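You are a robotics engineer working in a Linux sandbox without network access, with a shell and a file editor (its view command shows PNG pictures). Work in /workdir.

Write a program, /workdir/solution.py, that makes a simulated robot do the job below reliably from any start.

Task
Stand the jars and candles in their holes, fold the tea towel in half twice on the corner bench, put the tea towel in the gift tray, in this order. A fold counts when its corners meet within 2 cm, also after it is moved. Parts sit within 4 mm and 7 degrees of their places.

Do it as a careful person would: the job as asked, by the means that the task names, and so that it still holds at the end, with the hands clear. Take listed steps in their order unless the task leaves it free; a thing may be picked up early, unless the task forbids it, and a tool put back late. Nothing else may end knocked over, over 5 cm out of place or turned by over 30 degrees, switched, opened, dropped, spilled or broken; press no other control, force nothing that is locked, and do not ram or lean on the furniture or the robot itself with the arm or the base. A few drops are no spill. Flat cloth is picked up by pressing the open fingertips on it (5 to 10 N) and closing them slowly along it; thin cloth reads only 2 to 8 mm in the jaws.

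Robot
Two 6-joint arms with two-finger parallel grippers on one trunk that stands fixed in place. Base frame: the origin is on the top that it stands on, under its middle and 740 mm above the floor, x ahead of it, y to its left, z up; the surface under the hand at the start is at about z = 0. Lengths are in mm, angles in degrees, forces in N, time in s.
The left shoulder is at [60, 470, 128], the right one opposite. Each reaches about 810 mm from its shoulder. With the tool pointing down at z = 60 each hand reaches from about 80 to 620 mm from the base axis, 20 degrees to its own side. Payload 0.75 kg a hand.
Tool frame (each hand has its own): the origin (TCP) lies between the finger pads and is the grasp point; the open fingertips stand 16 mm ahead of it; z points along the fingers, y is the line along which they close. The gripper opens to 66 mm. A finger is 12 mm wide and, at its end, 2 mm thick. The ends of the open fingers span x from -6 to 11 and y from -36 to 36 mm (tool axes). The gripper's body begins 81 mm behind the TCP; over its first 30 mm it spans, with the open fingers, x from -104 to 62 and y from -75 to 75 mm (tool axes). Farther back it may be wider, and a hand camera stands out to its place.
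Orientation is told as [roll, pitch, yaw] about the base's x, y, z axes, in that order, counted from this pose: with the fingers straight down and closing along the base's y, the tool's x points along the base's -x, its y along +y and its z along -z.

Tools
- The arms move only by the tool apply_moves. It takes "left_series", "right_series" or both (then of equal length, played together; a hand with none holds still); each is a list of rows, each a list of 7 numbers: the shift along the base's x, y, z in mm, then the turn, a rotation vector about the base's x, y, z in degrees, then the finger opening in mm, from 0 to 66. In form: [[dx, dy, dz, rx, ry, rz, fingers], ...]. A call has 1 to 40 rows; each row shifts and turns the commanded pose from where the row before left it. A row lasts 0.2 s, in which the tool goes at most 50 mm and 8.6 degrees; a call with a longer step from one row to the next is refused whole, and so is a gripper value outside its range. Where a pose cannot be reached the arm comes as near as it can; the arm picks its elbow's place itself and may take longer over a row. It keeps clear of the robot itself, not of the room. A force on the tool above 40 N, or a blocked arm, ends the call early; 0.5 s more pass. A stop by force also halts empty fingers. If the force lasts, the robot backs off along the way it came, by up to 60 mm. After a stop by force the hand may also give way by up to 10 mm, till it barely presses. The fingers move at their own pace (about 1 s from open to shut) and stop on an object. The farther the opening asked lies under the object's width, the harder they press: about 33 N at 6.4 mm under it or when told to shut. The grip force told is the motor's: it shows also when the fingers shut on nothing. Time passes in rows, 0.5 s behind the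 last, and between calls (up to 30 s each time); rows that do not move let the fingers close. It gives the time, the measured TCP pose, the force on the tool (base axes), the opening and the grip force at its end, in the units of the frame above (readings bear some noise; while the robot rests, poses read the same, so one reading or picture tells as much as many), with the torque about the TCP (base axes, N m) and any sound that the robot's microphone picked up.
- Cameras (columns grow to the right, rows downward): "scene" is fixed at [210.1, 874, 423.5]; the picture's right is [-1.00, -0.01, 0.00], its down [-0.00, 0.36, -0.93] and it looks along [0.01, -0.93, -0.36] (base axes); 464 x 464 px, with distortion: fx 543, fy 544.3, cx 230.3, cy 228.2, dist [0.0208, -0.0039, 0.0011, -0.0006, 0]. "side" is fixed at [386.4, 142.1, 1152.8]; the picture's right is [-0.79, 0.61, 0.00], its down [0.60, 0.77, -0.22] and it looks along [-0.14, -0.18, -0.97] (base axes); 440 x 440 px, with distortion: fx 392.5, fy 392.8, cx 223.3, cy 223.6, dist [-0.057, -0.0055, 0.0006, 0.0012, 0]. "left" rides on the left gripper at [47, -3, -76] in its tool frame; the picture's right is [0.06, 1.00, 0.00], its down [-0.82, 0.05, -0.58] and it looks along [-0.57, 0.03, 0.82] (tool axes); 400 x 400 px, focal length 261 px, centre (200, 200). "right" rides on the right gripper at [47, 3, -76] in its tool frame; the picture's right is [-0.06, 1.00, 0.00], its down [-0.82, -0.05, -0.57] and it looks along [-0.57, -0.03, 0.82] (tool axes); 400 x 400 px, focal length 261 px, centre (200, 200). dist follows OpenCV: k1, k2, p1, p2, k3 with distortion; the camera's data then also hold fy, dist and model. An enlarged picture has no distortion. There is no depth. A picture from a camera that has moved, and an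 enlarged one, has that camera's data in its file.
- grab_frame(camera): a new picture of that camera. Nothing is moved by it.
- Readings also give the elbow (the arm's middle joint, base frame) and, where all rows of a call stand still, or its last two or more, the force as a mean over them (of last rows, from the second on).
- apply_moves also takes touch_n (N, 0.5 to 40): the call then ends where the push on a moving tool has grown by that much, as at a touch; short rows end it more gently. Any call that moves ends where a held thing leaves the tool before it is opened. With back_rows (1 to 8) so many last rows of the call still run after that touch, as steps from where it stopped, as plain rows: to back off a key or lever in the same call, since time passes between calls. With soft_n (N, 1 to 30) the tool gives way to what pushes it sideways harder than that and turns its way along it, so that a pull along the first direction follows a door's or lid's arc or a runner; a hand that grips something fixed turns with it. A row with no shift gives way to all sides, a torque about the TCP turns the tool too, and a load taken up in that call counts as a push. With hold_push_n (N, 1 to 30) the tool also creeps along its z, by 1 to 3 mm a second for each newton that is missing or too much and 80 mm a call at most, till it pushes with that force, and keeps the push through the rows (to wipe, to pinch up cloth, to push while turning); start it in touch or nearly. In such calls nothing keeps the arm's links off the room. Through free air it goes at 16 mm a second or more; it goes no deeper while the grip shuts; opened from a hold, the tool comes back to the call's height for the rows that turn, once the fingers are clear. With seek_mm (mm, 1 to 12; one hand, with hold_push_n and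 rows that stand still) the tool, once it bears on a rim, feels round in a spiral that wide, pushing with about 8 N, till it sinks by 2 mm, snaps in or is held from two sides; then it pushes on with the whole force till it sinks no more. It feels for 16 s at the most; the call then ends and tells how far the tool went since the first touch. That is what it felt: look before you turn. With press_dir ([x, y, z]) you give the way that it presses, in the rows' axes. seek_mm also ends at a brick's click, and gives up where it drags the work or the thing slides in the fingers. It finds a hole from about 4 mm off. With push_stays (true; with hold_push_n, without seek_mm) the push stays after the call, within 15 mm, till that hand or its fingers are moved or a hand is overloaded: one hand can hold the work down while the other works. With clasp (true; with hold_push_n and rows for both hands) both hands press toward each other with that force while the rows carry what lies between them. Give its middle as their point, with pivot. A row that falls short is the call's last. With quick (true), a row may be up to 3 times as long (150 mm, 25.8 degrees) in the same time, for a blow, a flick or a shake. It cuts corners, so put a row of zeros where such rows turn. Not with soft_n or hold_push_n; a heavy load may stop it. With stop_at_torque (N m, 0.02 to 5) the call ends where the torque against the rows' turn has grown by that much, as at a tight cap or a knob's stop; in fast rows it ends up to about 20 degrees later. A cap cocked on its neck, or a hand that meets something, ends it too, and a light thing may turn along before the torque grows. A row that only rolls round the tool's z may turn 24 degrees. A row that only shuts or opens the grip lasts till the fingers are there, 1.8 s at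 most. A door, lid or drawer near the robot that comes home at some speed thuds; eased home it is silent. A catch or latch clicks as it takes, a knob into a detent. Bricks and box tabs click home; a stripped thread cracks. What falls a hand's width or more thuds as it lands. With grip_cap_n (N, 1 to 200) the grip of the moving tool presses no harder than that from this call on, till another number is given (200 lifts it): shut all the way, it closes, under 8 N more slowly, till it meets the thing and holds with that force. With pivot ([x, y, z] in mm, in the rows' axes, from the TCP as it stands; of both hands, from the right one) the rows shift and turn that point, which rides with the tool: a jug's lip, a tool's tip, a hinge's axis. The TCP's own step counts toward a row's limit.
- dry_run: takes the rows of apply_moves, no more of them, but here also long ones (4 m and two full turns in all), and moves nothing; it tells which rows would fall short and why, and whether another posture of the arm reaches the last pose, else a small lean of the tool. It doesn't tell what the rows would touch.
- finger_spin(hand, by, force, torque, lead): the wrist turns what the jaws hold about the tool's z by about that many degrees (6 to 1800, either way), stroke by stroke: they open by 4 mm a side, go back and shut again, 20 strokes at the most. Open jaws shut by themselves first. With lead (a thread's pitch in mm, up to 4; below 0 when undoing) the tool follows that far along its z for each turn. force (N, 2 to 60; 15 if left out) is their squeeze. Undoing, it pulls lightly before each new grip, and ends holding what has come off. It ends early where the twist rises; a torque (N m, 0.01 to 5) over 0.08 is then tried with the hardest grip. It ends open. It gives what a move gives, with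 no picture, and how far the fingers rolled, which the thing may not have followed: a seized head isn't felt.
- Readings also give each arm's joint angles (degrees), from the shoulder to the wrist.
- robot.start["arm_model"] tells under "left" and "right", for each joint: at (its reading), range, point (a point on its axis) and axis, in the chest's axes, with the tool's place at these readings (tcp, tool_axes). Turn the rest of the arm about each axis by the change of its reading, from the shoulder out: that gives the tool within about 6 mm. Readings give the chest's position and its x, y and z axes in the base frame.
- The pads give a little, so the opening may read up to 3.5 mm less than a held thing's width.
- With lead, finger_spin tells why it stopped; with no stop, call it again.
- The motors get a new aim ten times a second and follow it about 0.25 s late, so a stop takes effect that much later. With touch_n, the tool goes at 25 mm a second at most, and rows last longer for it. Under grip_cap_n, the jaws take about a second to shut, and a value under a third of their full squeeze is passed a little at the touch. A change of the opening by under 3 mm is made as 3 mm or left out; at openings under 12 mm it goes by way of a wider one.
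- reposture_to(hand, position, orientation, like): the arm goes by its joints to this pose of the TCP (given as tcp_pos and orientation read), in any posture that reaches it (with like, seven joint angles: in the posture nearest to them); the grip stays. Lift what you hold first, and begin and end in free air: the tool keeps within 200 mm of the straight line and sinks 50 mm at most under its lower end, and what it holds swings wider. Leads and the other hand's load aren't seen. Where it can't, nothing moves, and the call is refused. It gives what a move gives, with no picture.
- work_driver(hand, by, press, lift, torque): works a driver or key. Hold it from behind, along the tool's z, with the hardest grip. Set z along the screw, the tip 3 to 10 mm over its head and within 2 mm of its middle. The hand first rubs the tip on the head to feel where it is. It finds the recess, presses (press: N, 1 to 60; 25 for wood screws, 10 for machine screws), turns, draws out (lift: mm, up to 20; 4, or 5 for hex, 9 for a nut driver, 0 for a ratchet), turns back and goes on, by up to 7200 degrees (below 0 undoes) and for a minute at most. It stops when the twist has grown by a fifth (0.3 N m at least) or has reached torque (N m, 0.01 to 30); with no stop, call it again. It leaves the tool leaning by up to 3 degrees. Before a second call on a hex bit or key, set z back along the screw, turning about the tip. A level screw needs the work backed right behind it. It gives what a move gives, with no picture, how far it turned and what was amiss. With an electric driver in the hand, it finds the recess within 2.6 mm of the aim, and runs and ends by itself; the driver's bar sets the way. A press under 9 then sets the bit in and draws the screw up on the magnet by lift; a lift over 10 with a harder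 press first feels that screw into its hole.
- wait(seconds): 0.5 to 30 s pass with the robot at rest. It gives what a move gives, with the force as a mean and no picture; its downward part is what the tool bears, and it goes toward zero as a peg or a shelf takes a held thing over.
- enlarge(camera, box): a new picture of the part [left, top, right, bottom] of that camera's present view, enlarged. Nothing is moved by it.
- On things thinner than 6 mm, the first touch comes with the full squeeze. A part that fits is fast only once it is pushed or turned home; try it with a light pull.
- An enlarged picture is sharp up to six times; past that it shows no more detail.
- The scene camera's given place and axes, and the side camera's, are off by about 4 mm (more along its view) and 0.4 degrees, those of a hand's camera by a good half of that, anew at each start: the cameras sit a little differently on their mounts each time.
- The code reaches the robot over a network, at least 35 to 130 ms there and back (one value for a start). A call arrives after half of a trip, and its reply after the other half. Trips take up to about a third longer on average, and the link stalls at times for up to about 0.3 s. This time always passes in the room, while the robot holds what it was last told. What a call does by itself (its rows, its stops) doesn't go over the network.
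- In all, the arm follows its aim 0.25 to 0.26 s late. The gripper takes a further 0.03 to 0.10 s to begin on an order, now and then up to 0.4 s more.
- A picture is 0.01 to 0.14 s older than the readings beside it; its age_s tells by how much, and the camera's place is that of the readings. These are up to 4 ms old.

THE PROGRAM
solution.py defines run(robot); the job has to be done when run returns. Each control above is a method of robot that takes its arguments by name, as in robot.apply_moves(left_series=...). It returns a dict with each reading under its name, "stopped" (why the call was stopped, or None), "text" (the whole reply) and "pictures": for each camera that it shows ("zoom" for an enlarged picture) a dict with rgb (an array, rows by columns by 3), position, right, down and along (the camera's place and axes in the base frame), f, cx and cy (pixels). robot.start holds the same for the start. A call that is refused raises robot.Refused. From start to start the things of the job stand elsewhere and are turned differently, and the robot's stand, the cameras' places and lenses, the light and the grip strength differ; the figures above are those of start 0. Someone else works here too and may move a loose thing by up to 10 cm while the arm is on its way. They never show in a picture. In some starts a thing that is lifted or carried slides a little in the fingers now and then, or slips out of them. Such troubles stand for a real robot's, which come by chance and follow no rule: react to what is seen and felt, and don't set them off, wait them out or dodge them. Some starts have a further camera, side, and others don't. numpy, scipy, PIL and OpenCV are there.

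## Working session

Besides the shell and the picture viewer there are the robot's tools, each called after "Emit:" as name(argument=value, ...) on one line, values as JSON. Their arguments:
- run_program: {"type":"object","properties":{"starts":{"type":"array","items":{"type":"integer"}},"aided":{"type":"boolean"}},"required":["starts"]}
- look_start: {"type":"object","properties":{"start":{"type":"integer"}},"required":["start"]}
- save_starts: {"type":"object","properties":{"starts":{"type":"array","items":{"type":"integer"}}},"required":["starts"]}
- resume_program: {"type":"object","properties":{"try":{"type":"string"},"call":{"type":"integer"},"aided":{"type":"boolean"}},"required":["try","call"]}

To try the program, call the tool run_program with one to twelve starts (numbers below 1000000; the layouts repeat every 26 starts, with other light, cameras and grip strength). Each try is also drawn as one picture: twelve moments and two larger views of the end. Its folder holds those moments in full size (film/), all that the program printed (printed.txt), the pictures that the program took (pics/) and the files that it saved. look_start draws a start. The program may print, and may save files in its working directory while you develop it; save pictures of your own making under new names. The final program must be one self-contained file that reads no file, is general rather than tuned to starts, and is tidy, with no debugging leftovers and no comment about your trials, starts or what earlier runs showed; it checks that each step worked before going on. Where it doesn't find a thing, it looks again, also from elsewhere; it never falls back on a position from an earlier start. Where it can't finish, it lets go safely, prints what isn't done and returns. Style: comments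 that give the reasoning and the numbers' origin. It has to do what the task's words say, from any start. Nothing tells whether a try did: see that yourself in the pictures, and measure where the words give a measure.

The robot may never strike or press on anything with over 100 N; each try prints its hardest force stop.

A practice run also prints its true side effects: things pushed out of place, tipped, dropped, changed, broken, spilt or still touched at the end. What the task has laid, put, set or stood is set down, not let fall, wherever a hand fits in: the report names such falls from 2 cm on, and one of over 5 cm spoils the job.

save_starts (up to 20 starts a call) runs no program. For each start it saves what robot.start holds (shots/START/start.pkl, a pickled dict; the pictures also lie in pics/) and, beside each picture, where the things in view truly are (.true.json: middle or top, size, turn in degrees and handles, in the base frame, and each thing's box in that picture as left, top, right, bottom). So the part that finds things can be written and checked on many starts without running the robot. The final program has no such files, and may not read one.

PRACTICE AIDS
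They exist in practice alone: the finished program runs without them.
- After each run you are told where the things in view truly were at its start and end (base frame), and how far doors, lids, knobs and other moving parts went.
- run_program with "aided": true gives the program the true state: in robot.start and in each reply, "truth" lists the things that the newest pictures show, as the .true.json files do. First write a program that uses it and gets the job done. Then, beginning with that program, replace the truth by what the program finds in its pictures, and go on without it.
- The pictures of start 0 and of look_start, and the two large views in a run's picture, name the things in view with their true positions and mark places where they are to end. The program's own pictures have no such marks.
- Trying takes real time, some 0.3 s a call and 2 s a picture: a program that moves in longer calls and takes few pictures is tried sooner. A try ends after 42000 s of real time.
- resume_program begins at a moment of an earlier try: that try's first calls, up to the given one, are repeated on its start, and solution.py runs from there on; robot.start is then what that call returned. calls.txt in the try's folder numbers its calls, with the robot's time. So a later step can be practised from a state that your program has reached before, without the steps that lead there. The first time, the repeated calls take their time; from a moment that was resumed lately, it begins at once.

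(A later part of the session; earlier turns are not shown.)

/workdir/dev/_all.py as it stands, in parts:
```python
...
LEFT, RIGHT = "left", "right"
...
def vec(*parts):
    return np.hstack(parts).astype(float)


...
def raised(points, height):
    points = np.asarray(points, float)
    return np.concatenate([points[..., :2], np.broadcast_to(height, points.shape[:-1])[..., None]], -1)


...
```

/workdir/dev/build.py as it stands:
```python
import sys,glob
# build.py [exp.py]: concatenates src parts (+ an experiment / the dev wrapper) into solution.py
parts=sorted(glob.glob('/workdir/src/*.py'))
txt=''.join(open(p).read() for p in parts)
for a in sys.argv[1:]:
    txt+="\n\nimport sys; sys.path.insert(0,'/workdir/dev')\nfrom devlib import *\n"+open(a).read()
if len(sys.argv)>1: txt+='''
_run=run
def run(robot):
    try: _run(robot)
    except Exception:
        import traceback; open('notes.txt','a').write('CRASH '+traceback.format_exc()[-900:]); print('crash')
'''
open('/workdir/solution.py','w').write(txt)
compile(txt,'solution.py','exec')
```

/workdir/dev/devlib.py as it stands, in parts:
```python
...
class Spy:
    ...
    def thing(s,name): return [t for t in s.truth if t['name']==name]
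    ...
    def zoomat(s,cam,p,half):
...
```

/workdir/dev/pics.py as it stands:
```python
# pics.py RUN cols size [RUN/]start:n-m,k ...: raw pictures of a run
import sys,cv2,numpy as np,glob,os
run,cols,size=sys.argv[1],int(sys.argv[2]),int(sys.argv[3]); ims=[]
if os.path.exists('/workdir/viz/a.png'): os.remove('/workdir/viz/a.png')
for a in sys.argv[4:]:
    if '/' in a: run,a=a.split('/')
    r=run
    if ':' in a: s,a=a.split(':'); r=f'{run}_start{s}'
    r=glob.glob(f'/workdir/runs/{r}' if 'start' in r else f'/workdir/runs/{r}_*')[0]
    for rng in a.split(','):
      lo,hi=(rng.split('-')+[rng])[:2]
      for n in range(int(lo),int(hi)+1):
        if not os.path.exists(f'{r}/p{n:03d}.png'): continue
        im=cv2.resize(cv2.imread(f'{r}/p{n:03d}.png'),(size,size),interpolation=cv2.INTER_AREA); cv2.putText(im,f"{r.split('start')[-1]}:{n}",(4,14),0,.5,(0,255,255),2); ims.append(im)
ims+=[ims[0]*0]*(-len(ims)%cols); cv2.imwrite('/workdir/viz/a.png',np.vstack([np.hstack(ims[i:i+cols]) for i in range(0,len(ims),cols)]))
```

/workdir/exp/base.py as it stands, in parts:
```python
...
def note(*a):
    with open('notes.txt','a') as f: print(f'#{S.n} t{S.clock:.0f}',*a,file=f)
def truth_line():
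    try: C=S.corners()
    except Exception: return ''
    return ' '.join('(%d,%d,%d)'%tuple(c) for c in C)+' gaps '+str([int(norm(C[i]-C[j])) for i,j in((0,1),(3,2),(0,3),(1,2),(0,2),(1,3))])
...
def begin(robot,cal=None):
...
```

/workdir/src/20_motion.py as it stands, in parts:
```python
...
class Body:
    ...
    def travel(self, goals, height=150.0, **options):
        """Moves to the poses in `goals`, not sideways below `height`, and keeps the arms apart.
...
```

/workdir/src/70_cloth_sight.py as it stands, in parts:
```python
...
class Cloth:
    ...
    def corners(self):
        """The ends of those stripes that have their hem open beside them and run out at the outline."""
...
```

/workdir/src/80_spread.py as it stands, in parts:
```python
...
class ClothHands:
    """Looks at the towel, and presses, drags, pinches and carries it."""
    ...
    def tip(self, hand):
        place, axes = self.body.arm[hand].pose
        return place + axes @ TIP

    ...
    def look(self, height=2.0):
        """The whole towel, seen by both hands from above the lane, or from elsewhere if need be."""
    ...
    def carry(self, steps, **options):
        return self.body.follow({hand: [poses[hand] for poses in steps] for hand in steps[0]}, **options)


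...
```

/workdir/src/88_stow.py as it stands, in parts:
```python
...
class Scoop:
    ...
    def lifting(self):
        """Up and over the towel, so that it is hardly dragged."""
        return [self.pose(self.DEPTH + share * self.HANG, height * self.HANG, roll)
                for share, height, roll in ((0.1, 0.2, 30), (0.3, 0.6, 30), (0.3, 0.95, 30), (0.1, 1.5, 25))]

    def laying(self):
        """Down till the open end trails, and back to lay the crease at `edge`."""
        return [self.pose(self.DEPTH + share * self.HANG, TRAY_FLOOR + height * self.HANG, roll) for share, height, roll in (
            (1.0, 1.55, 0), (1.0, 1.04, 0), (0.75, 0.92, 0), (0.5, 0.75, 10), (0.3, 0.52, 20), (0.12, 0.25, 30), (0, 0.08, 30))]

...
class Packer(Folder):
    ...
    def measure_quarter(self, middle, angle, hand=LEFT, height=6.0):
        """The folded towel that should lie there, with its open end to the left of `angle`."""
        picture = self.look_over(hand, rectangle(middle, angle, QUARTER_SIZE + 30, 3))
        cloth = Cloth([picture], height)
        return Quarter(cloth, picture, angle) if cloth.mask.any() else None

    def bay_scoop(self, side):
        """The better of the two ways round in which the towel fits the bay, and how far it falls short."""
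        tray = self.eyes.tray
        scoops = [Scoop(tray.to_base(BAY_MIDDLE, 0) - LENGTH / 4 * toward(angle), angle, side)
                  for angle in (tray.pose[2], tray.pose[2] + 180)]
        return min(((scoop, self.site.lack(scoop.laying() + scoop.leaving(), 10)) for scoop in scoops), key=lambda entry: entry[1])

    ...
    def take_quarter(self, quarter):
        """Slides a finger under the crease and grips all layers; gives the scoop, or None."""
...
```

```bash
cd /workdir && cat > exp/s1.py <<'E'
def true_quarter():
    e.look(LEFT); C=S.corners(); th=S.thing('tea towel')[0]
    return t.measure_quarter(raised(th['centre'],0),0)
def run(robot):
    begin(robot,'102')
    q=true_quarter()
    def snap(tag):
        p=t.tip(RIGHT)
        S.zoomat('scene',p-vec(0,0,min(p[2]/2,70)),150); a=S.np
        S.grab_frame(camera='right'); note(tag,[a,S.np],R.opening,p.round(),truth_line())
    _lo=ClothHands.lift_off
    def lo(self,*a,**k):
        r=_lo(self,*a,**k); snap('lift_off'); return r
    ClothHands.lift_off=lo
    scoop=t.take_quarter(q)
    for s in scoop.lifting():
        t.carry([s],speed=100); snap('lift')
    bay=t.bay_scoop(scoop.side)[0]; steps=bay.laying()
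    b.travel(steps[0],speed=140,rest=4); snap('over')
    for i in (1,3,5):
        t.carry(steps[i:i+2],speed=90); snap('lay')
E
python3 dev/build.py exp/base.py exp/s1.py; sed -n '/#377 /,/#395 /p' runs/102_start6/log.txt | cut -c1-220 | head -5;  sed -n '/^#375 /,/^#393 /p' runs/102_start6/log.txt | cut -c1-200
```

```text
#377 t=638.2 apply left_s=3 l [396.1, 55.8, 19.1] [1.4, -18.6, -122.7] F[1.9, -0.5, 4.8] o0.0 g25.8
#378 t=639.4 apply left_s=3 hold_p=4 l [396.1, 55.7, 18.9] [1.4, -18.7, -122.6] F[-1.7, 1.7, 6.7] o0.0 g25.6
#379 t=645.0 apply right_=25 r [385.8, -103.2, 70.8] [-33.3, -0.4, 171.6] F[2.2, 0.5, 2.6] o29.9 g0.1
#380 t=646.2 apply right_=3 r [384.4, -102.9, 32.4] [-33.9, 0.2, 172.3] F[1.2, 0.9, 2.3] o29.9 g0.0
#381 t=647.5 apply right_=3 r [383.0, -100.8, 19.7] [-34.4, 8.3, 166.4] F[5.0, 4.6, -1.6] o29.9 g0.0
#375 t=635.7 apply left_s=27 l [395.2, 56.0, 73.5] [1.0, -18.0, -122.1] F[0.1, -1.1, 3.0] o0.0 g25.8
#376 t=637.0 apply left_s=3 l [392.8, 54.6, 34.7] [0.5, -18.2, -122.9] F[1.4, -0.8, 1.4] o0.0 g25.4
#377 t=638.2 apply left_s=3 l [396.1, 55.8, 19.1] [1.4, -18.6, -122.7] F[1.9, -0.5, 4.8] o0.0 g25.8
#378 t=639.4 apply left_s=3 hold_p=4 l [396.1, 55.7, 18.9] [1.4, -18.7, -122.6] F[-1.7, 1.7, 6.7] o0.0 g25.6
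#379 t=645.0 apply right_=25 r [385.8, -103.2, 70.8] [-33.3, -0.4, 171.6] F[2.2, 0.5, 2.6] o29.9 g0.1
#380 t=646.2 apply right_=3 r [384.4, -102.9, 32.4] [-33.9, 0.2, 172.3] F[1.2, 0.9, 2.3] o29.9 g0.0
#381 t=647.5 apply right_=3 r [383.0, -100.8, 19.7] [-34.4, 8.3, 166.4] F[5.0, 4.6, -1.6] o29.9 g0.0
#382 t=648.5 apply right_=2 hold_p=3 press_=[0, 0, -1] r [383.4, -100.5, 20.0] [-34.7, 8.6, 166.4] F[3.3, 2.6, -0.4] o29.9 g0.2
#383 t=650.7 apply right_=8 hold_p=3 press_=[0, 0, -1] r [392.2, -58.1, 19.4] [-35.8, 9.5, 165.9] F[-2.5, -5.0, 4.6] o29.9 g0.0
#384 t=651.7 apply right_=2 r [395.1, -55.8, 19.2] [-34.6, 0.8, 171.6] F[-1.8, -1.3, 5.9] o29.2 g0.0
#385 t=653.3 apply right_=5 r [393.8, -62.3, 12.6] [-35.2, 0.2, 171.8] F[1.8, 3.1, 11.5] o4.1 g33.2
#386 t=654.7 apply left_s=4 l [395.2, 57.9, 72.0] [-1.2, -18.0, -121.7] F[-0.3, -0.4, -2.3] o0.0 g26.0
#387 t=659.1 apply left_s=19 l [299.3, 329.5, 278.3] [1.2, -1.5, -1.7] F[3.5, -3.0, 2.8] o0.0 g26.0
#388 t=662.8 apply right_=15 r [396.6, -52.0, 239.7] [-22.9, 0.4, 170.5] F[-2.6, -2.0, -4.1] o2.0 g32.6
#389 t=668.0 apply right_=23 r [403.1, -497.5, 284.8] [-0.9, 2.1, 31.9] F[4.1, 0.8, -0.2] o2.0 g32.7
#390 t=672.6 apply right_=20 r [319.5, -346.9, 35.7] [-32.1, 0.4, 32.0] F[0.3, 0.0, 2.6] o2.0 g32.6
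#391 t=673.9 apply right_=1 r [318.9, -345.4, 34.7] [-32.3, 0.6, 32.4] F[-0.5, -0.8, 1.5] o24.1 g0.1
#392 t=676.1 apply right_=8 r [300.2, -324.6, 107.1] [-22.7, 0.7, 31.8] F[-0.2, 0.0, -1.8] o24.1 g0.1
#393 t=679.4 apply right_=13 left_s=13 l [303.6, 324.8, 280.0] [1.2, -2.2, -1.4] F[-2.6, 1.3, -2.5] o66.0 g0.1 | r [273.8, -442.9, 316.6] [10.8, 13.3, -38.6] F[0.9, 0.8, -3.5] o66.0 g0.1
```

Emit:
resume_program(try="102_start6", call=374, aided=true)

```text
start 6: the program ran to its end; ended at 682 s after 43 calls; force stops 0; side effects: tea towel is still touched; picture: runs/103_start6/film.png
truly, at the start (base frame, mm): gift tray middle [379.0, -396.0, 12.0], turned -59.0 degrees; jam jar middle [305.0, 254.0, 33.0], turned 93.0 degrees; jam jar middle [442.0, 213.0, 33.0], turned 79.0 degrees; jam jar middle [467.0, 306.0, 33.0], turned -73.0 degrees; beeswax candle middle [336.0, 207.0, 41.0], turned -10.0 degrees; beeswax candle middle [387.0, 246.0, 41.0], turned 18.0 degrees; beeswax candle middle [513.0, 203.0, 35.0], turned -1.0 degrees; tea towel middle [399.0, -33.0, 23.0], its own corners [[426.0, 79.0, 2.0], [348.0, -48.0, 1.0], [391.0, -160.0, 1.0], [483.0, 32.0, 1.0]], 22% lying open; corner bench top [350.0, -72.0, 0.0], turned -90.0 degrees; gift tray top [331.0, -425.0, 6.0], turned -59.0 degrees; plywood goods board middle [380.0, 262.0, 5.0], turned -90.0 degrees; green t-shirt middle [429.0, 460.0, 35.0], its own corners (two of the hem, then the upper outer ends) [[331.0, 438.0, 2.0], [421.0, 425.0, 1.0], [500.0, 389.0, 1.0], [394.0, 558.0, 1.0]], the middle of its top edge [526.0, 499.0, 8.0], 22% lying open
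truly, at the end (base frame, mm): gift tray middle [398.0, -382.0, 12.0], turned -59.0 degrees; jam jar middle [464.0, -255.0, 33.0], turned 9.0 degrees; jam jar middle [541.0, -383.0, 33.0], turned -67.0 degrees; jam jar middle [502.0, -319.0, 33.0], turned 131.0 degrees; beeswax candle middle [451.0, -350.0, 41.0], turned -136.0 degrees; beeswax candle middle [413.0, -286.0, 41.0], turned -97.0 degrees; tea towel middle [348.0, -406.0, 13.0], its own corners [[334.0, -515.0, 7.0], [344.0, -512.0, 16.0], [350.0, -512.0, 7.0], [338.0, -514.0, 7.0]], 24% lying open; corner bench top [350.0, -72.0, 0.0], turned -90.0 degrees; gift tray top [349.0, -411.0, 6.0], turned -59.0 degrees; plywood goods board middle [380.0, 261.0, 5.0], turned -90.0 degrees; green t-shirt middle [429.0, 460.0, 35.0], its own corners (two of the hem, then the upper outer ends) [[331.0, 438.0, 2.0], [421.0, 425.0, 1.0], [500.0, 389.0, 1.0], [394.0, 558.0, 1.0]], the middle of its top edge [526.0, 499.0, 8.0], 22% lying open
```

```bash
cd /workdir && cat runs/103_start6/notes.txt | cut -c1-200; python3 dev/pics.py 103 6 300 6:3-22
```

```text
#3 t631 QUARTER [2] ('(408,7,0)', -9, 142, 199, np.float64(0.94)) (487,83,3) (483,84,12) (488,83,1) (486,85,2) gaps [9, 3, 2, 12, 2, 10]
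#18 t658 lift_off [4, 5] 3.7 [398. -54.  12.] (485,83,4) (480,80,11) (486,82,1) (484,85,2) gaps [9, 3, 3, 11, 3, 11]
#19 t662 take_quarter Quarter -> Scoop open 0.0 3.7
#22 t664 lift [6, 7] 3.7 [399. -46.  33.] (485,82,4) (480,79,11) (486,82,1) (484,84,2) gaps [9, 3, 3, 12, 3, 11]
#25 t666 lift [8, 9] 3.7 [406. -12.  99.] (486,73,4) (480,70,10) (486,72,1) (484,74,2) gaps [9, 3, 3, 11, 3, 9]
#28 t667 lift [10, 11] 3.7 [404. -10. 160.] (466,-12,9) (460,4,17) (456,-11,1) (461,-15,3) gaps [18, 6, 8, 22, 12, 23]
#31 t669 lift [12, 13] 3.7 [400. -44. 255.] (462,-49,104) (456,-31,111) (447,-53,87) (454,-59,98) gaps [20, 14, 14, 33, 23, 30]
#34 t675 over [14, 15] 3.7 [ 404. -493.  257.] (346,-533,102) (359,-538,108) (353,-516,87) (342,-520,98) gaps [15, 16, 14, 31, 23, 26]
#37 t677 lay [16, 17] 3.7 [ 383. -459.  159.] (331,-513,9) (341,-515,14) (349,-511,7) (336,-512,7) gaps [11, 13, 5, 11, 18, 9]
#40 t679 lay [18, 19] 3.4 [ 344. -394.   92.] (333,-513,7) (343,-511,16) (349,-510,7) (337,-512,7) gaps [13, 12, 4, 10, 16, 10]
#43 t681 lay [20, 21] 3.4 [ 318. -354.   21.] (334,-515,7) (344,-512,16) (350,-512,7) (338,-514,7) gaps [13, 12, 4, 10, 16, 11]
```

View /workdir/viz/a.png

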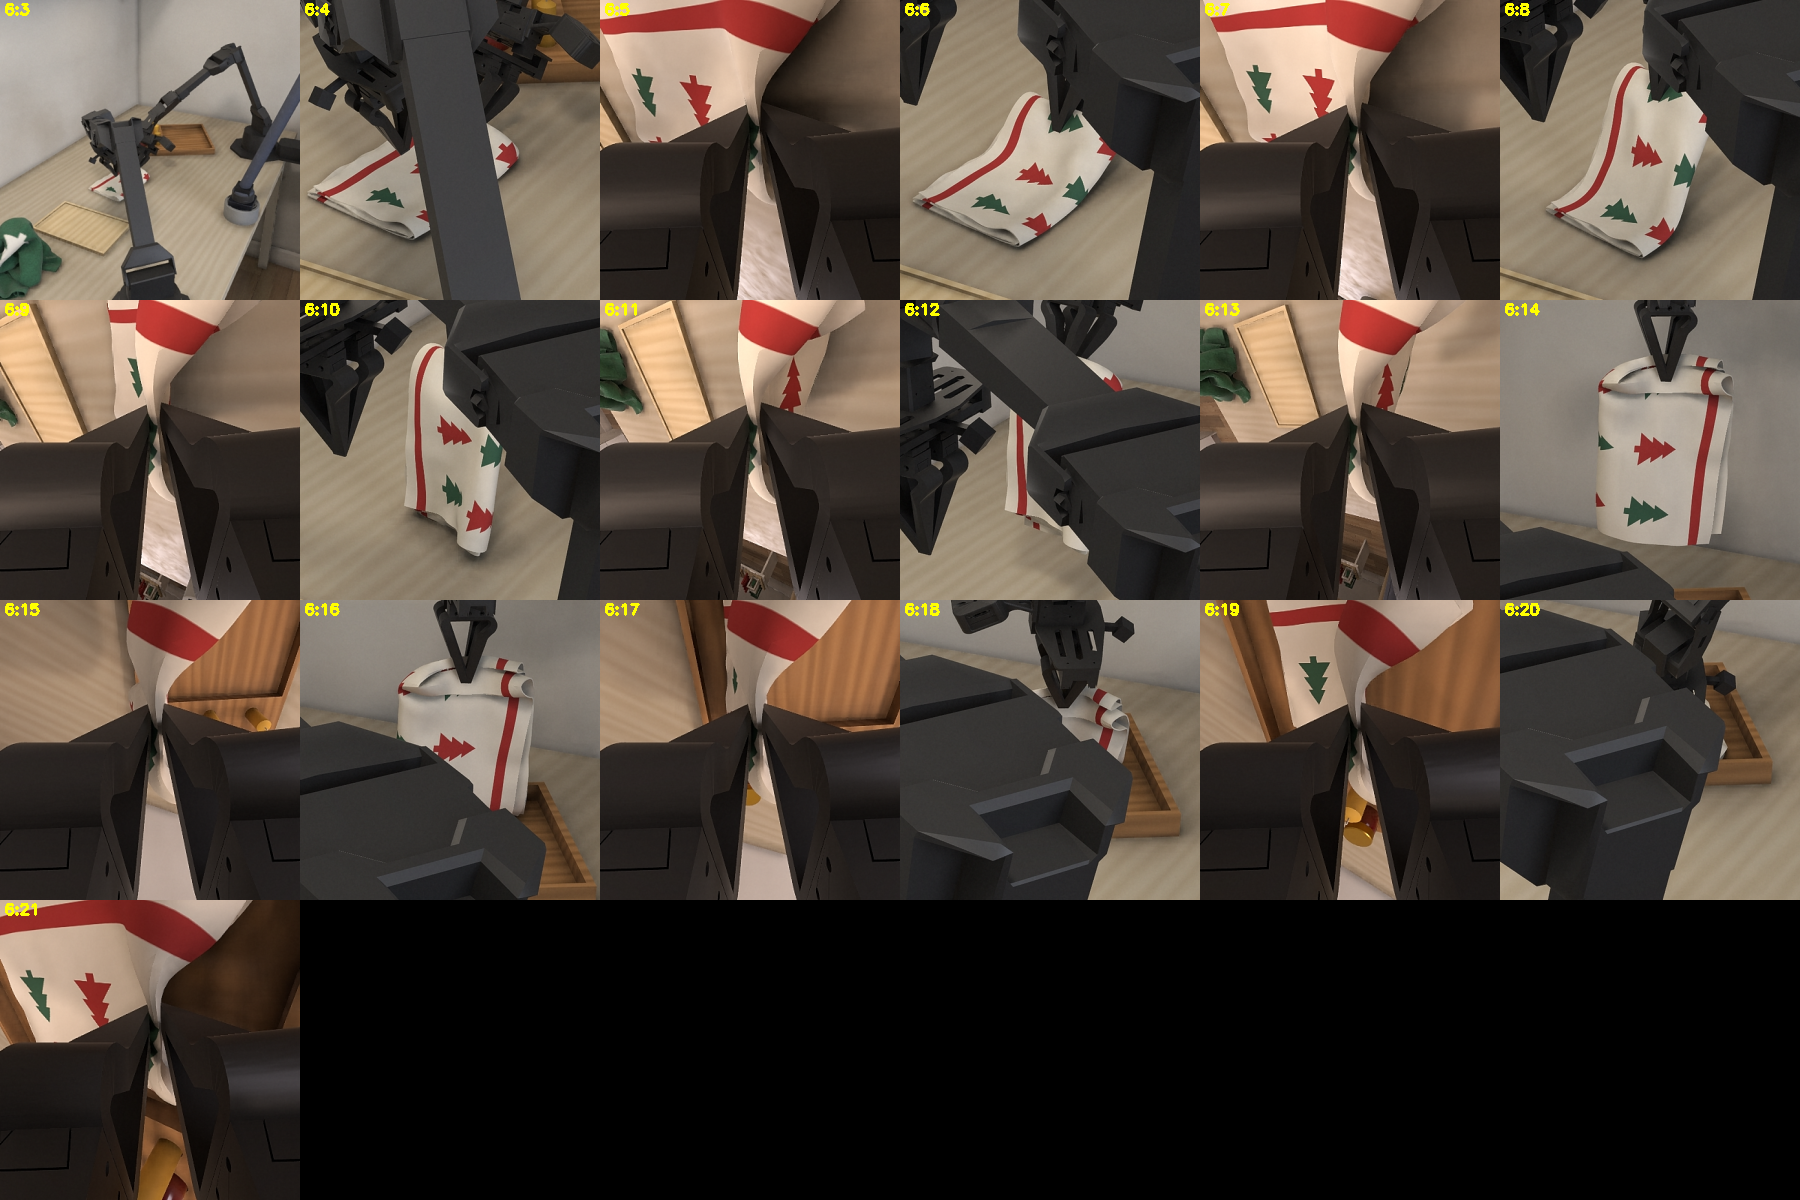

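```bash
cd /workdir && for s in 0:384:394 1:473:483 5:394:404; do IFS=: read a f l <<< "$s"; echo "== $a"; sed -n "/^#$f /,/^#$l /p" runs/102_start$a/log.txt | grep right_ | cut -c1-150; done; python3 dev/pics.py 103 3 600 6:4,6,8,14,16,18
```

```text
== 0
#384 t=633.3 apply right_=2 hold_p=3 press_=[0, 0, -1] r [382.6, -59.9, 19.8] [33.9, 0.9, -7.4] F[1.7, -0.4, 6.6] o29.1 g0.0
#385 t=635.6 apply right_=8 hold_p=3 press_=[0, 0, -1] r [387.9, -20.3, 20.0] [33.7, 0.9, -7.5] F[-6.0, -8.3, 5.0] o29.7 g0.3
#386 t=636.4 apply right_=1 r [388.6, -16.4, 23.6] [33.6, 0.7, -7.6] F[-5.4, -4.6, 0.3] o29.4 g0.0
#387 t=638.1 apply right_=5 r [386.5, -19.5, 21.8] [34.8, 0.6, -7.8] F[3.6, 6.6, 5.2] o3.6 g33.2
#390 t=647.6 apply right_=14 r [391.8, -8.3, 265.0] [23.9, -0.1, -10.4] F[-6.8, -8.1, -6.1] o3.6 g32.8
#391 t=653.7 apply right_=27 r [223.6, -483.0, 267.9] [5.3, -36.3, 77.7] F[4.5, -2.1, 1.6] o3.6 g33.1
#392 t=658.3 apply right_=20 r [398.8, -490.5, 32.3] [29.6, 4.0, 82.3] F[-7.2, 1.4, 5.4] o3.6 g33.0
#393 t=659.4 apply right_=1 r [399.8, -490.9, 30.7] [29.5, 4.0, 82.6] F[-4.5, 0.0, 1.0] o24.6 g0.0
#394 t=661.6 apply right_=8 r [436.3, -492.2, 101.9] [19.6, 3.7, 82.3] F[-1.0, -0.2, -3.5] o24.6 g0.1
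== 1
#473 t=837.0 apply right_=2 hold_p=3 press_=[0, 0, -1] r [393.3, -110.8, 26.1] [36.1, 2.8, -14.4] F[1.3, -0.9, 5.0] o29.2 g0.1
#474 t=839.2 apply right_=8 hold_p=3 press_=[0, 0, -1] r [400.5, -71.8, 25.9] [35.6, 3.0, -14.5] F[-6.3, -7.4, 5.3] o30.0 g0.9
#475 t=840.1 apply right_=1 r [400.4, -67.5, 30.5] [35.7, 3.2, -14.1] F[-4.2, -3.3, 0.0] o30.0 g0.0
#476 t=841.6 apply right_=5 r [398.8, -74.6, 22.5] [36.0, 3.2, -13.7] F[2.6, 2.7, 1.8] o4.4 g25.2
#479 t=851.0 apply right_=14 r [399.7, -61.2, 267.9] [26.0, 2.3, -12.6] F[-2.0, -1.9, -3.6] o4.1 g25.4
#480 t=854.6 apply right_=15 r [504.8, -325.3, 272.0] [0.5, 2.4, -26.6] F[-9.9, -1.6, -7.0] o3.7 g24.7
#481 t=859.0 apply right_=19 r [437.2, -482.3, 35.3] [31.1, 2.1, -27.6] F[1.0, -0.1, 3.0] o3.7 g25.3
#482 t=860.2 apply right_=1 r [436.9, -482.3, 34.9] [31.0, 2.2, -27.7] F[0.9, 0.6, 2.2] o23.7 g0.0
#483 t=862.4 apply right_=8 r [422.2, -510.5, 105.3] [21.4, 1.8, -27.9] F[0.2, 0.9, -3.6] o23.7 g0.1
== 5
#394 t=637.9 apply right_=2 hold_p=3 press_=[0, 0, -1] r [401.8, -47.9, 21.9] [35.0, 0.0, -3.0] F[-0.4, -2.4, 6.9] o29.5 g0.0
#395 t=640.1 apply right_=8 hold_p=3 press_=[0, 0, -1] r [402.1, -7.7, 21.7] [34.6, 0.1, -3.3] F[-6.1, -9.6, 5.1] o29.9 g0.8
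#396 t=640.9 apply right_=1 r [400.3, -2.2, 25.4] [34.9, 0.1, -2.9] F[-4.8, -4.9, 0.2] o29.5 g0.0
#397 t=642.5 apply right_=5 r [400.6, -7.1, 20.1] [35.9, 0.5, -2.5] F[5.7, 7.4, 5.2] o4.0 g33.1
#400 t=651.6 apply right_=14 r [397.7, 7.4, 267.2] [26.4, -4.6, -4.7] F[-7.4, -10.3, -6.2] o3.2 g32.9
#401 t=655.9 apply right_=18 r [519.7, -339.8, 272.2] [0.5, -1.3, -42.9] F[9.6, 3.0, 3.8] o3.2 g33.1
#402 t=660.2 apply right_=19 r [410.4, -478.3, 35.0] [29.8, 0.0, -43.7] F[1.3, -0.1, 4.9] o3.2 g32.9
#403 t=661.2 apply right_=1 r [407.9, -478.8, 32.1] [29.6, 0.2, -43.9] F[-2.1, 0.1, 0.9] o24.5 g0.0
#404 t=663.4 apply right_=8 r [388.5, -502.2, 105.5] [20.3, -0.2, -43.7] F[-0.3, -0.6, -3.4] o24.1 g0.1
```

View /workdir/viz/a.png

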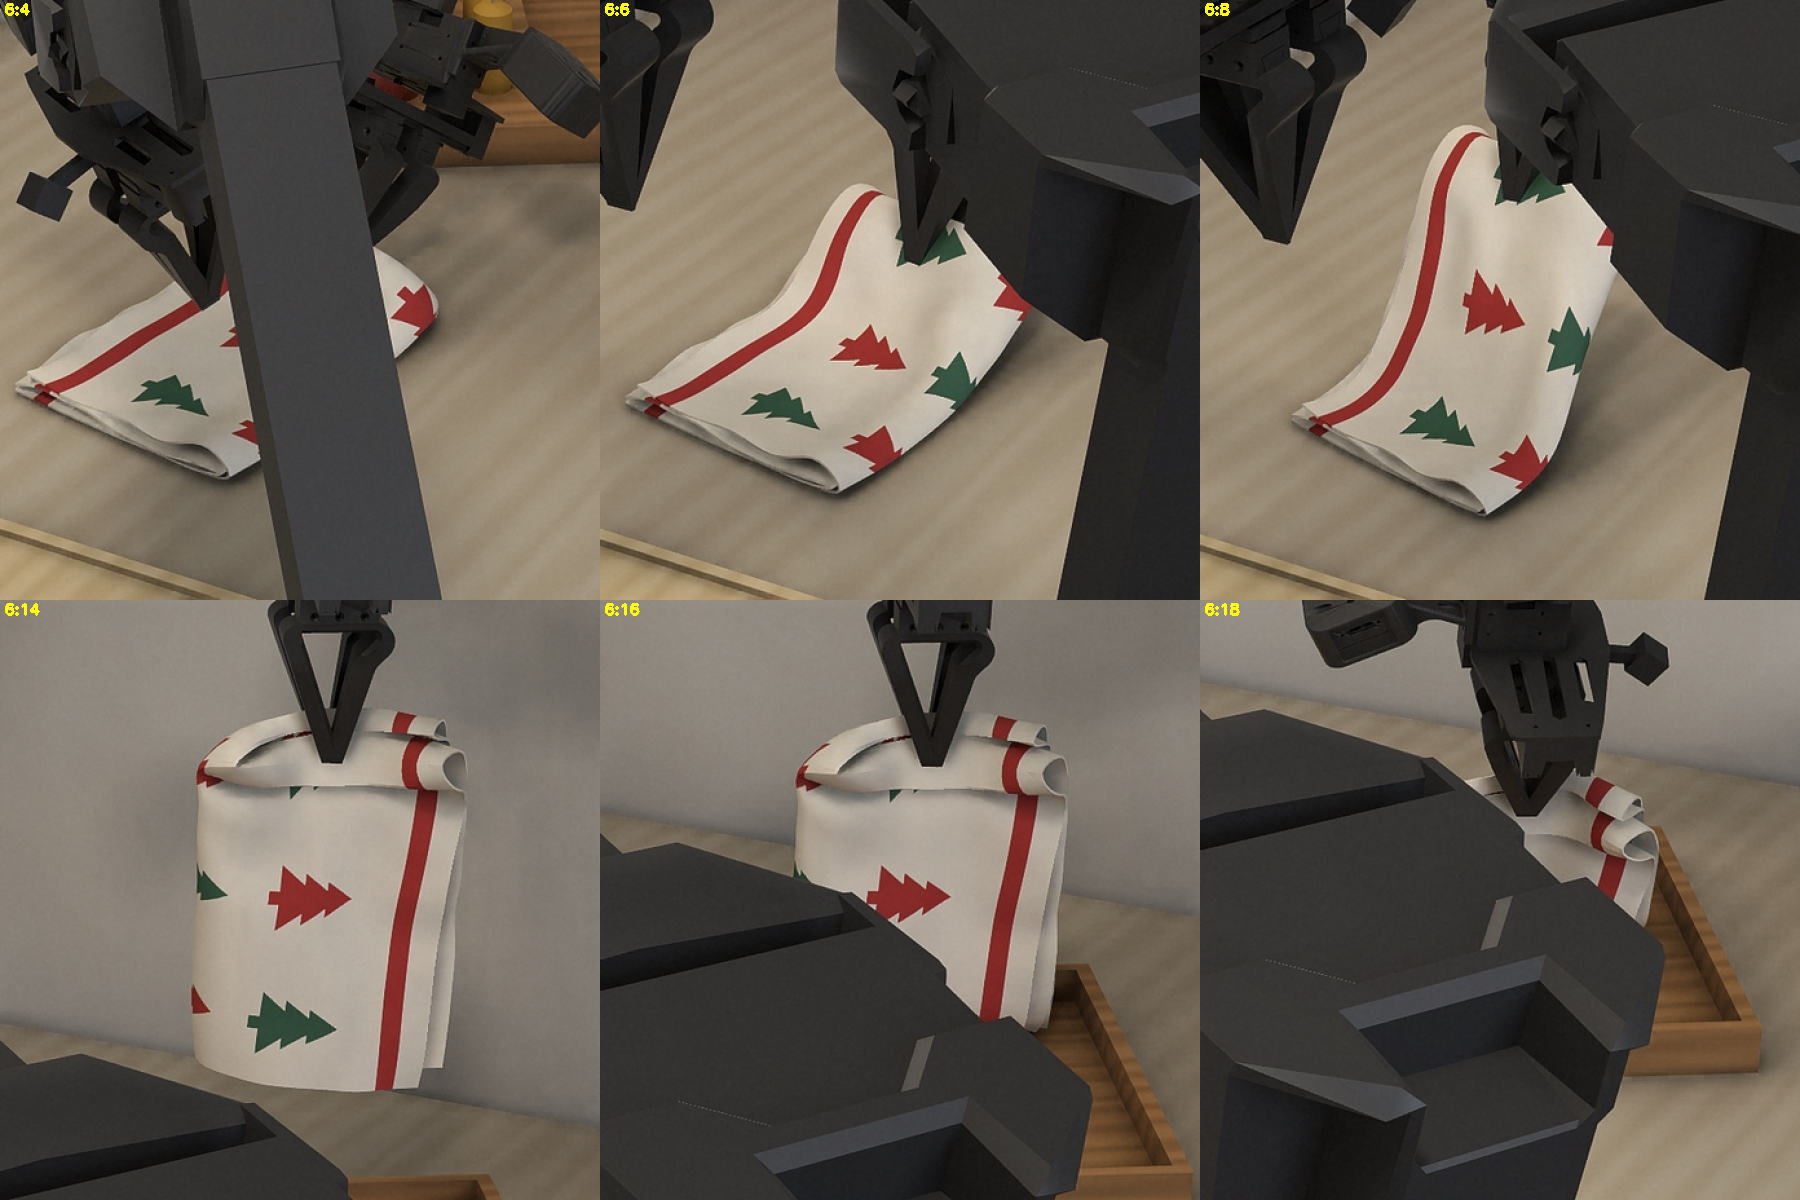

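```bash
cd /workdir
ls -t exp | tr '\n' ' '; ls runs/072*; sed -n 1,40p runs/072*/log.txt | cut -c1-190; cat dev/t74.py; cat src/52_tray_move.py
```

```text
s1.py k5.py n4.py n3.py n2.py n1.py base.py m1.py k4.py k6.py k3.py k2.py k1.py j1.py common.py i2.py i1.py h3.py h2.py h1.py g1.py f6.py f5.py f4.py f3.py f1.py f2.py spy_parts.py e7.py e6.py e5.py e4.py e1.py e3.py e2.py spy_track.py cal.pkl
calls.txt
film
film.png
log.txt
moves.pkl
p001.pkl
p001.png
p002.pkl
p002.png
p003.pkl
p003.png
p004.pkl
p004.png
p005.pkl
p005.png
p006.pkl
p006.png
p007.pkl
p007.png
p008.pkl
p008.png
p009.pkl
p009.png
pics
printed.txt
solution.py
#1 pic 1 {'camera': 'side'} 
#2 t=357.6 apply right_=15 r [317.9, 45.3, 73.6] [-7.4, 0.1, 86.6] F[0.5, 0.8, 2.8] o47.8 g0.1
#3 t=358.8 apply right_=3 r [319.1, 47.0, 35.4] [-7.4, -0.5, 87.1] F[0.7, 2.2, 2.6] o47.8 g0.0
#4 t=360.1 apply right_=3 r [318.1, 47.0, 19.9] [-6.7, -0.2, 86.8] F[-1.9, -4.5, 2.0] o47.8 g0.0
#5 t=361.3 apply right_=3 hold_p=6 r [318.1, 47.0, 18.9] [-6.7, -0.2, 87.1] F[-1.8, -3.7, 13.1] o48.1 g0.4
#6 t=363.9 apply right_=10 hold_p=6 r [339.2, 48.8, 19.5] [-6.8, -1.0, 87.4] F[-7.3, -8.7, 6.4] o4.2 g33.4
#7 pic 2 {'camera': 'scene'} 
#8 pic 3 {'camera': 'scene', 'box': [86, 207, 244, 365]} 
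#9 t=367.2 apply right_=12 r [426.8, 28.3, 181.5] [-2.5, -29.5, 87.4] F[9.3, 10.0, 1.9] o3.9 g32.9
#10 pic 4 {'camera': 'scene', 'box': [22, 134, 185, 298]} 
   towel  [[432, 76, 29], [453, 51, 57], [412, 92, 30], [427, 96, 37]] open 0.09 top 191.0 
#11 t=371.2 apply right_=16 r [320.8, -302.1, 194.8] [-1.1, 1.0, 109.2] F[4.2, 3.6, 1.1] o3.9 g33.0
   towel  [[310, -262, 29], [336, -265, 58], [297, -266, 25], [301, -255, 34]] open 0.1 top 196.0 
#12 t=372.8 apply right_=5 r [320.1, -304.1, 134.4] [-1.2, 1.1, 109.7] F[-0.6, 1.0, 3.0] o3.9 g32.5
#13 t=374.1 apply right_=3 r [302.1, -309.0, 113.3] [-11.2, 1.3, 110.3] F[4.8, 3.7, 1.7] o3.9 g33.3
#14 pic 5 {'camera': 'scene', 'box': [139, 164, 254, 279]} 
   towel  [[305, -260, 7], [304, -236, 7], [280, -257, 7], [268, -250, 7]] open 0.15 top 114.0 
#15 t=375.6 apply right_=4 r [268.3, -319.2, 79.6] [-21.0, 1.5, 110.0] F[2.8, 2.8, 0.5] o3.9 g33.4
#16 t=377.3 apply right_=7 r [244.9, -336.6, 50.2] [-32.0, -23.4, 125.7] F[1.1, 0.7, 2.5] o3.9 g33.4
   TEXT ["right hand out of reach, approached as far as the arm can: row 5 (row 5: the arm would meet the robot's body; short by 3.0 mm and 3.0 degrees)"]
#17 pic 6 {'camera': 'scene', 'box': [139, 164, 254, 279]} 
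   towel  [[305, -261, 7], [320, -241, 14], [280, -257, 7], [268, -251, 8]] open 0.17 top 84.0 
#18 t=378.2 apply right_=3 r [244.8, -336.5, 50.1] [-32.0, -23.6, 125.5] F[1.2, 1.4, 3.4] o3.9 g32.9
   TEXT ["right hand out of reach, approached as far as the arm can: row 1 (row 1: the arm would meet the robot's body; short by 17.0 mm and 5.0 degrees)"]
#19 t=379.3 apply right_=1 r [243.2, -336.8, 48.2] [-31.5, -23.8, 125.8] F[-1.1, 1.3, 0.9] o23.9 g0.0
#20 t=380.1 apply right_=10 r [243.2, -336.8, 48.2] [-31.5, -23.8, 125.8] F[-1.6, 1.5, 0.9] o23.9 g0.0
   TEXT ["right hand out of reach, approached as far as the arm can: row 1 (row 1: the arm would meet the robot's body; short by 11.0 mm and 3.0 degrees)"]
#21 pic 7 {'camera': 'scene', 'box': [139, 164, 254, 279]} 
#22 t=384.7 apply left_s=19 right_=19 l [252.4, 399.5, 283.4] [-0.7, -1.2, 0.4] F[-2.6, 0.7, -3.3] o65.8 g0.1 | r [249.4, -403.5, 275.3] [-0.5, -2.2, 2.2] F[-2.9, -1.5, -3.7] o65.5 g0.1
#23 pic 8 {'camera': 'side'} 
#24 pic 9 {'camera': 'side', 'box': [44, 207, 183, 346]} 
   towel  [[305, -261, 7], [323, -245, 10], [280, -257, 7], [267, -251, 8]] open 0.18 top 71.0 
import sys; sys.path.insert(0,'/workdir')
from solution import *
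def flap_at(m,a): return Flap(lambda along,across: m+turn_z(a)@vec(vec(across,along)-HALF_SIZE,0),a)
for m,a in (((315,70),0),((300,60),-12),((300,20),-12),((330,100),10),((290,0),0),((340,120),-20)):
    f=flap_at(vec(m,0),a); print(m,a)
    for h in HANDS:
        steps=[f.under(52,-15),f.under(165,28),f.under(165,28,5,0,45)] if h==LEFT else []
        steps+=[f.swung(x)[h] for x in range(15,181,15)]
        q=np.array([joints(h,*p) for p in steps]); print('  ',h[0],'bend',q[:,4].round().astype(int).tolist(),'q3',q[:,3].round().astype(int).tolist(),'marg',int(min(joint_margin(h,*p) for p in steps)))
    print('   clear',[int(clearance(f.swung(x),0)) for x in range(15,181,15)])
    def cl(pl,pr,o): return int(ball_gap(arm_balls(LEFT,*pl,o),arm_balls(RIGHT,*pr,2)))
    r=f.raised_edge(); print('   raised',cl(r[LEFT],r[RIGHT],66),cl(f.under(64,30,opening=66),r[RIGHT],66),cl(f.under(110,30,opening=66),f.right(9,20,20,10),66),'old',cl(f.under(52,-15),f.right(17,26,38,-15,30),50),cl(f.under(52,30),f.right(17,26,38,-15,30),50))


# ---------------------------------------------------------------- moving the tray

# For each wall of the bay, in the tray's frame: where the open fingers bear on it, its outward
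# direction, and the ways in which the tray follows from there without turning or slipping off.
PULLS = [(vec(0, 33), 90, (60, 75, 90, 105, 120)), (vec(0, -147), 270, (255, 270, 285)),
         (vec(120, -7), 0, (0, -15, -30)), (vec(-120, -7), 180, (180, 195, 210))]
# The nearest walls seen stand this far ahead and to the right.
WALL_X, WALL_Y = 640.0, -615.0
# The middle of the fingertips' ends, in tool axes.
TIP = vec(3.7, 0, FINGERTIP)


def tip_at(place, axes):
    return vec(place) - axes @ TIP, axes


def lifted(pose, by):
    return pose[0] + by * UP, pose[1]


def pull_tray(body, eyes, cost):
    """Hooks the right hand's fingers into the bay and draws the tray to where `cost` of it is least."""
    for _ in range(4):
        tray, choices = eyes.tray, []
        for (spot, wall, angles), facing, length in product(PULLS, (0, 180), range(20, 261, 10)):
            # The fingertips pass over a folded towel in the bay, and still reach 9 mm below the rim.
            out, axes = toward(tray.pose[2] + wall), tool_axes(tray.pose[2] + wall + facing)
            hook = tray.to_base(spot, 15) - 9 * out
            for angle in angles:
                way = toward(tray.pose[2] + angle)
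                # The soft arm trails by some 6 mm under the tray's drag.
                path = [tip_at(place, axes) for place in (hook - 10 * out, hook, hook + (length + 6) * way)]
                margin = min(joint_margin(RIGHT, *pose) for pose in (lifted(path[0], 80), *path))
                choices.append((cost(Tray(tray.pose + length * way)) + 0.1 * length + 10 * max(4 - margin, 0)
                                + 0.02 * facing * -out[1], path, out))
        best, path, out = min(choices, key=lambda choice: choice[0])
        if best > cost(tray) - 20:
            return
        body.travel({RIGHT: lifted(path[0], 45), LEFT: parked(LEFT)}, opening=66)
        body.settle({RIGHT: lifted(path[0], 22)}, speed=80)
        if not body.move(RIGHT, *path[0], speed=40, touch_n=10):
            body.follow({RIGHT: path[1:]}, speed=70, bearing=True)
        arm = body.arm[RIGHT]
        body.follow({RIGHT: [(arm.place - 6 * out + rise * UP, arm.axes) for rise in (0, 100)]}, speed=100)
        locate_tray(body, eyes)


def make_room(body, eyes, leftmost):
    """Draws the tray aside till all of it lies to the right of `leftmost`, as far as there is room."""
    def cost(tray):
        corners = tray.to_base(TRAY_HALF * [[1, 1], [1, -1], [-1, -1], [-1, 1]], 0)
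        holes = tray.to_base([at for _, at in HOLES], 0)
        # The right arm's foot reaches to x = 170; a hand over a hole stands out by 125 mm.
        beyond = vec(175 - corners[:, 0].min(), corners[:, 0].max() - WALL_X + 25,
                     WALL_Y + 45 - corners[:, 1].min(), WALL_Y + 130 - holes[:, 1].min())
        return max(corners[:, 1].max() - leftmost, 0) + 3 * np.maximum(beyond, 0).sum()

    if eyes.tray.to_base(box_sides(0, TRAY_HALF, 2)[0], 0)[:, 1].max() > leftmost + 20:
        pull_tray(body, eyes, cost)
```

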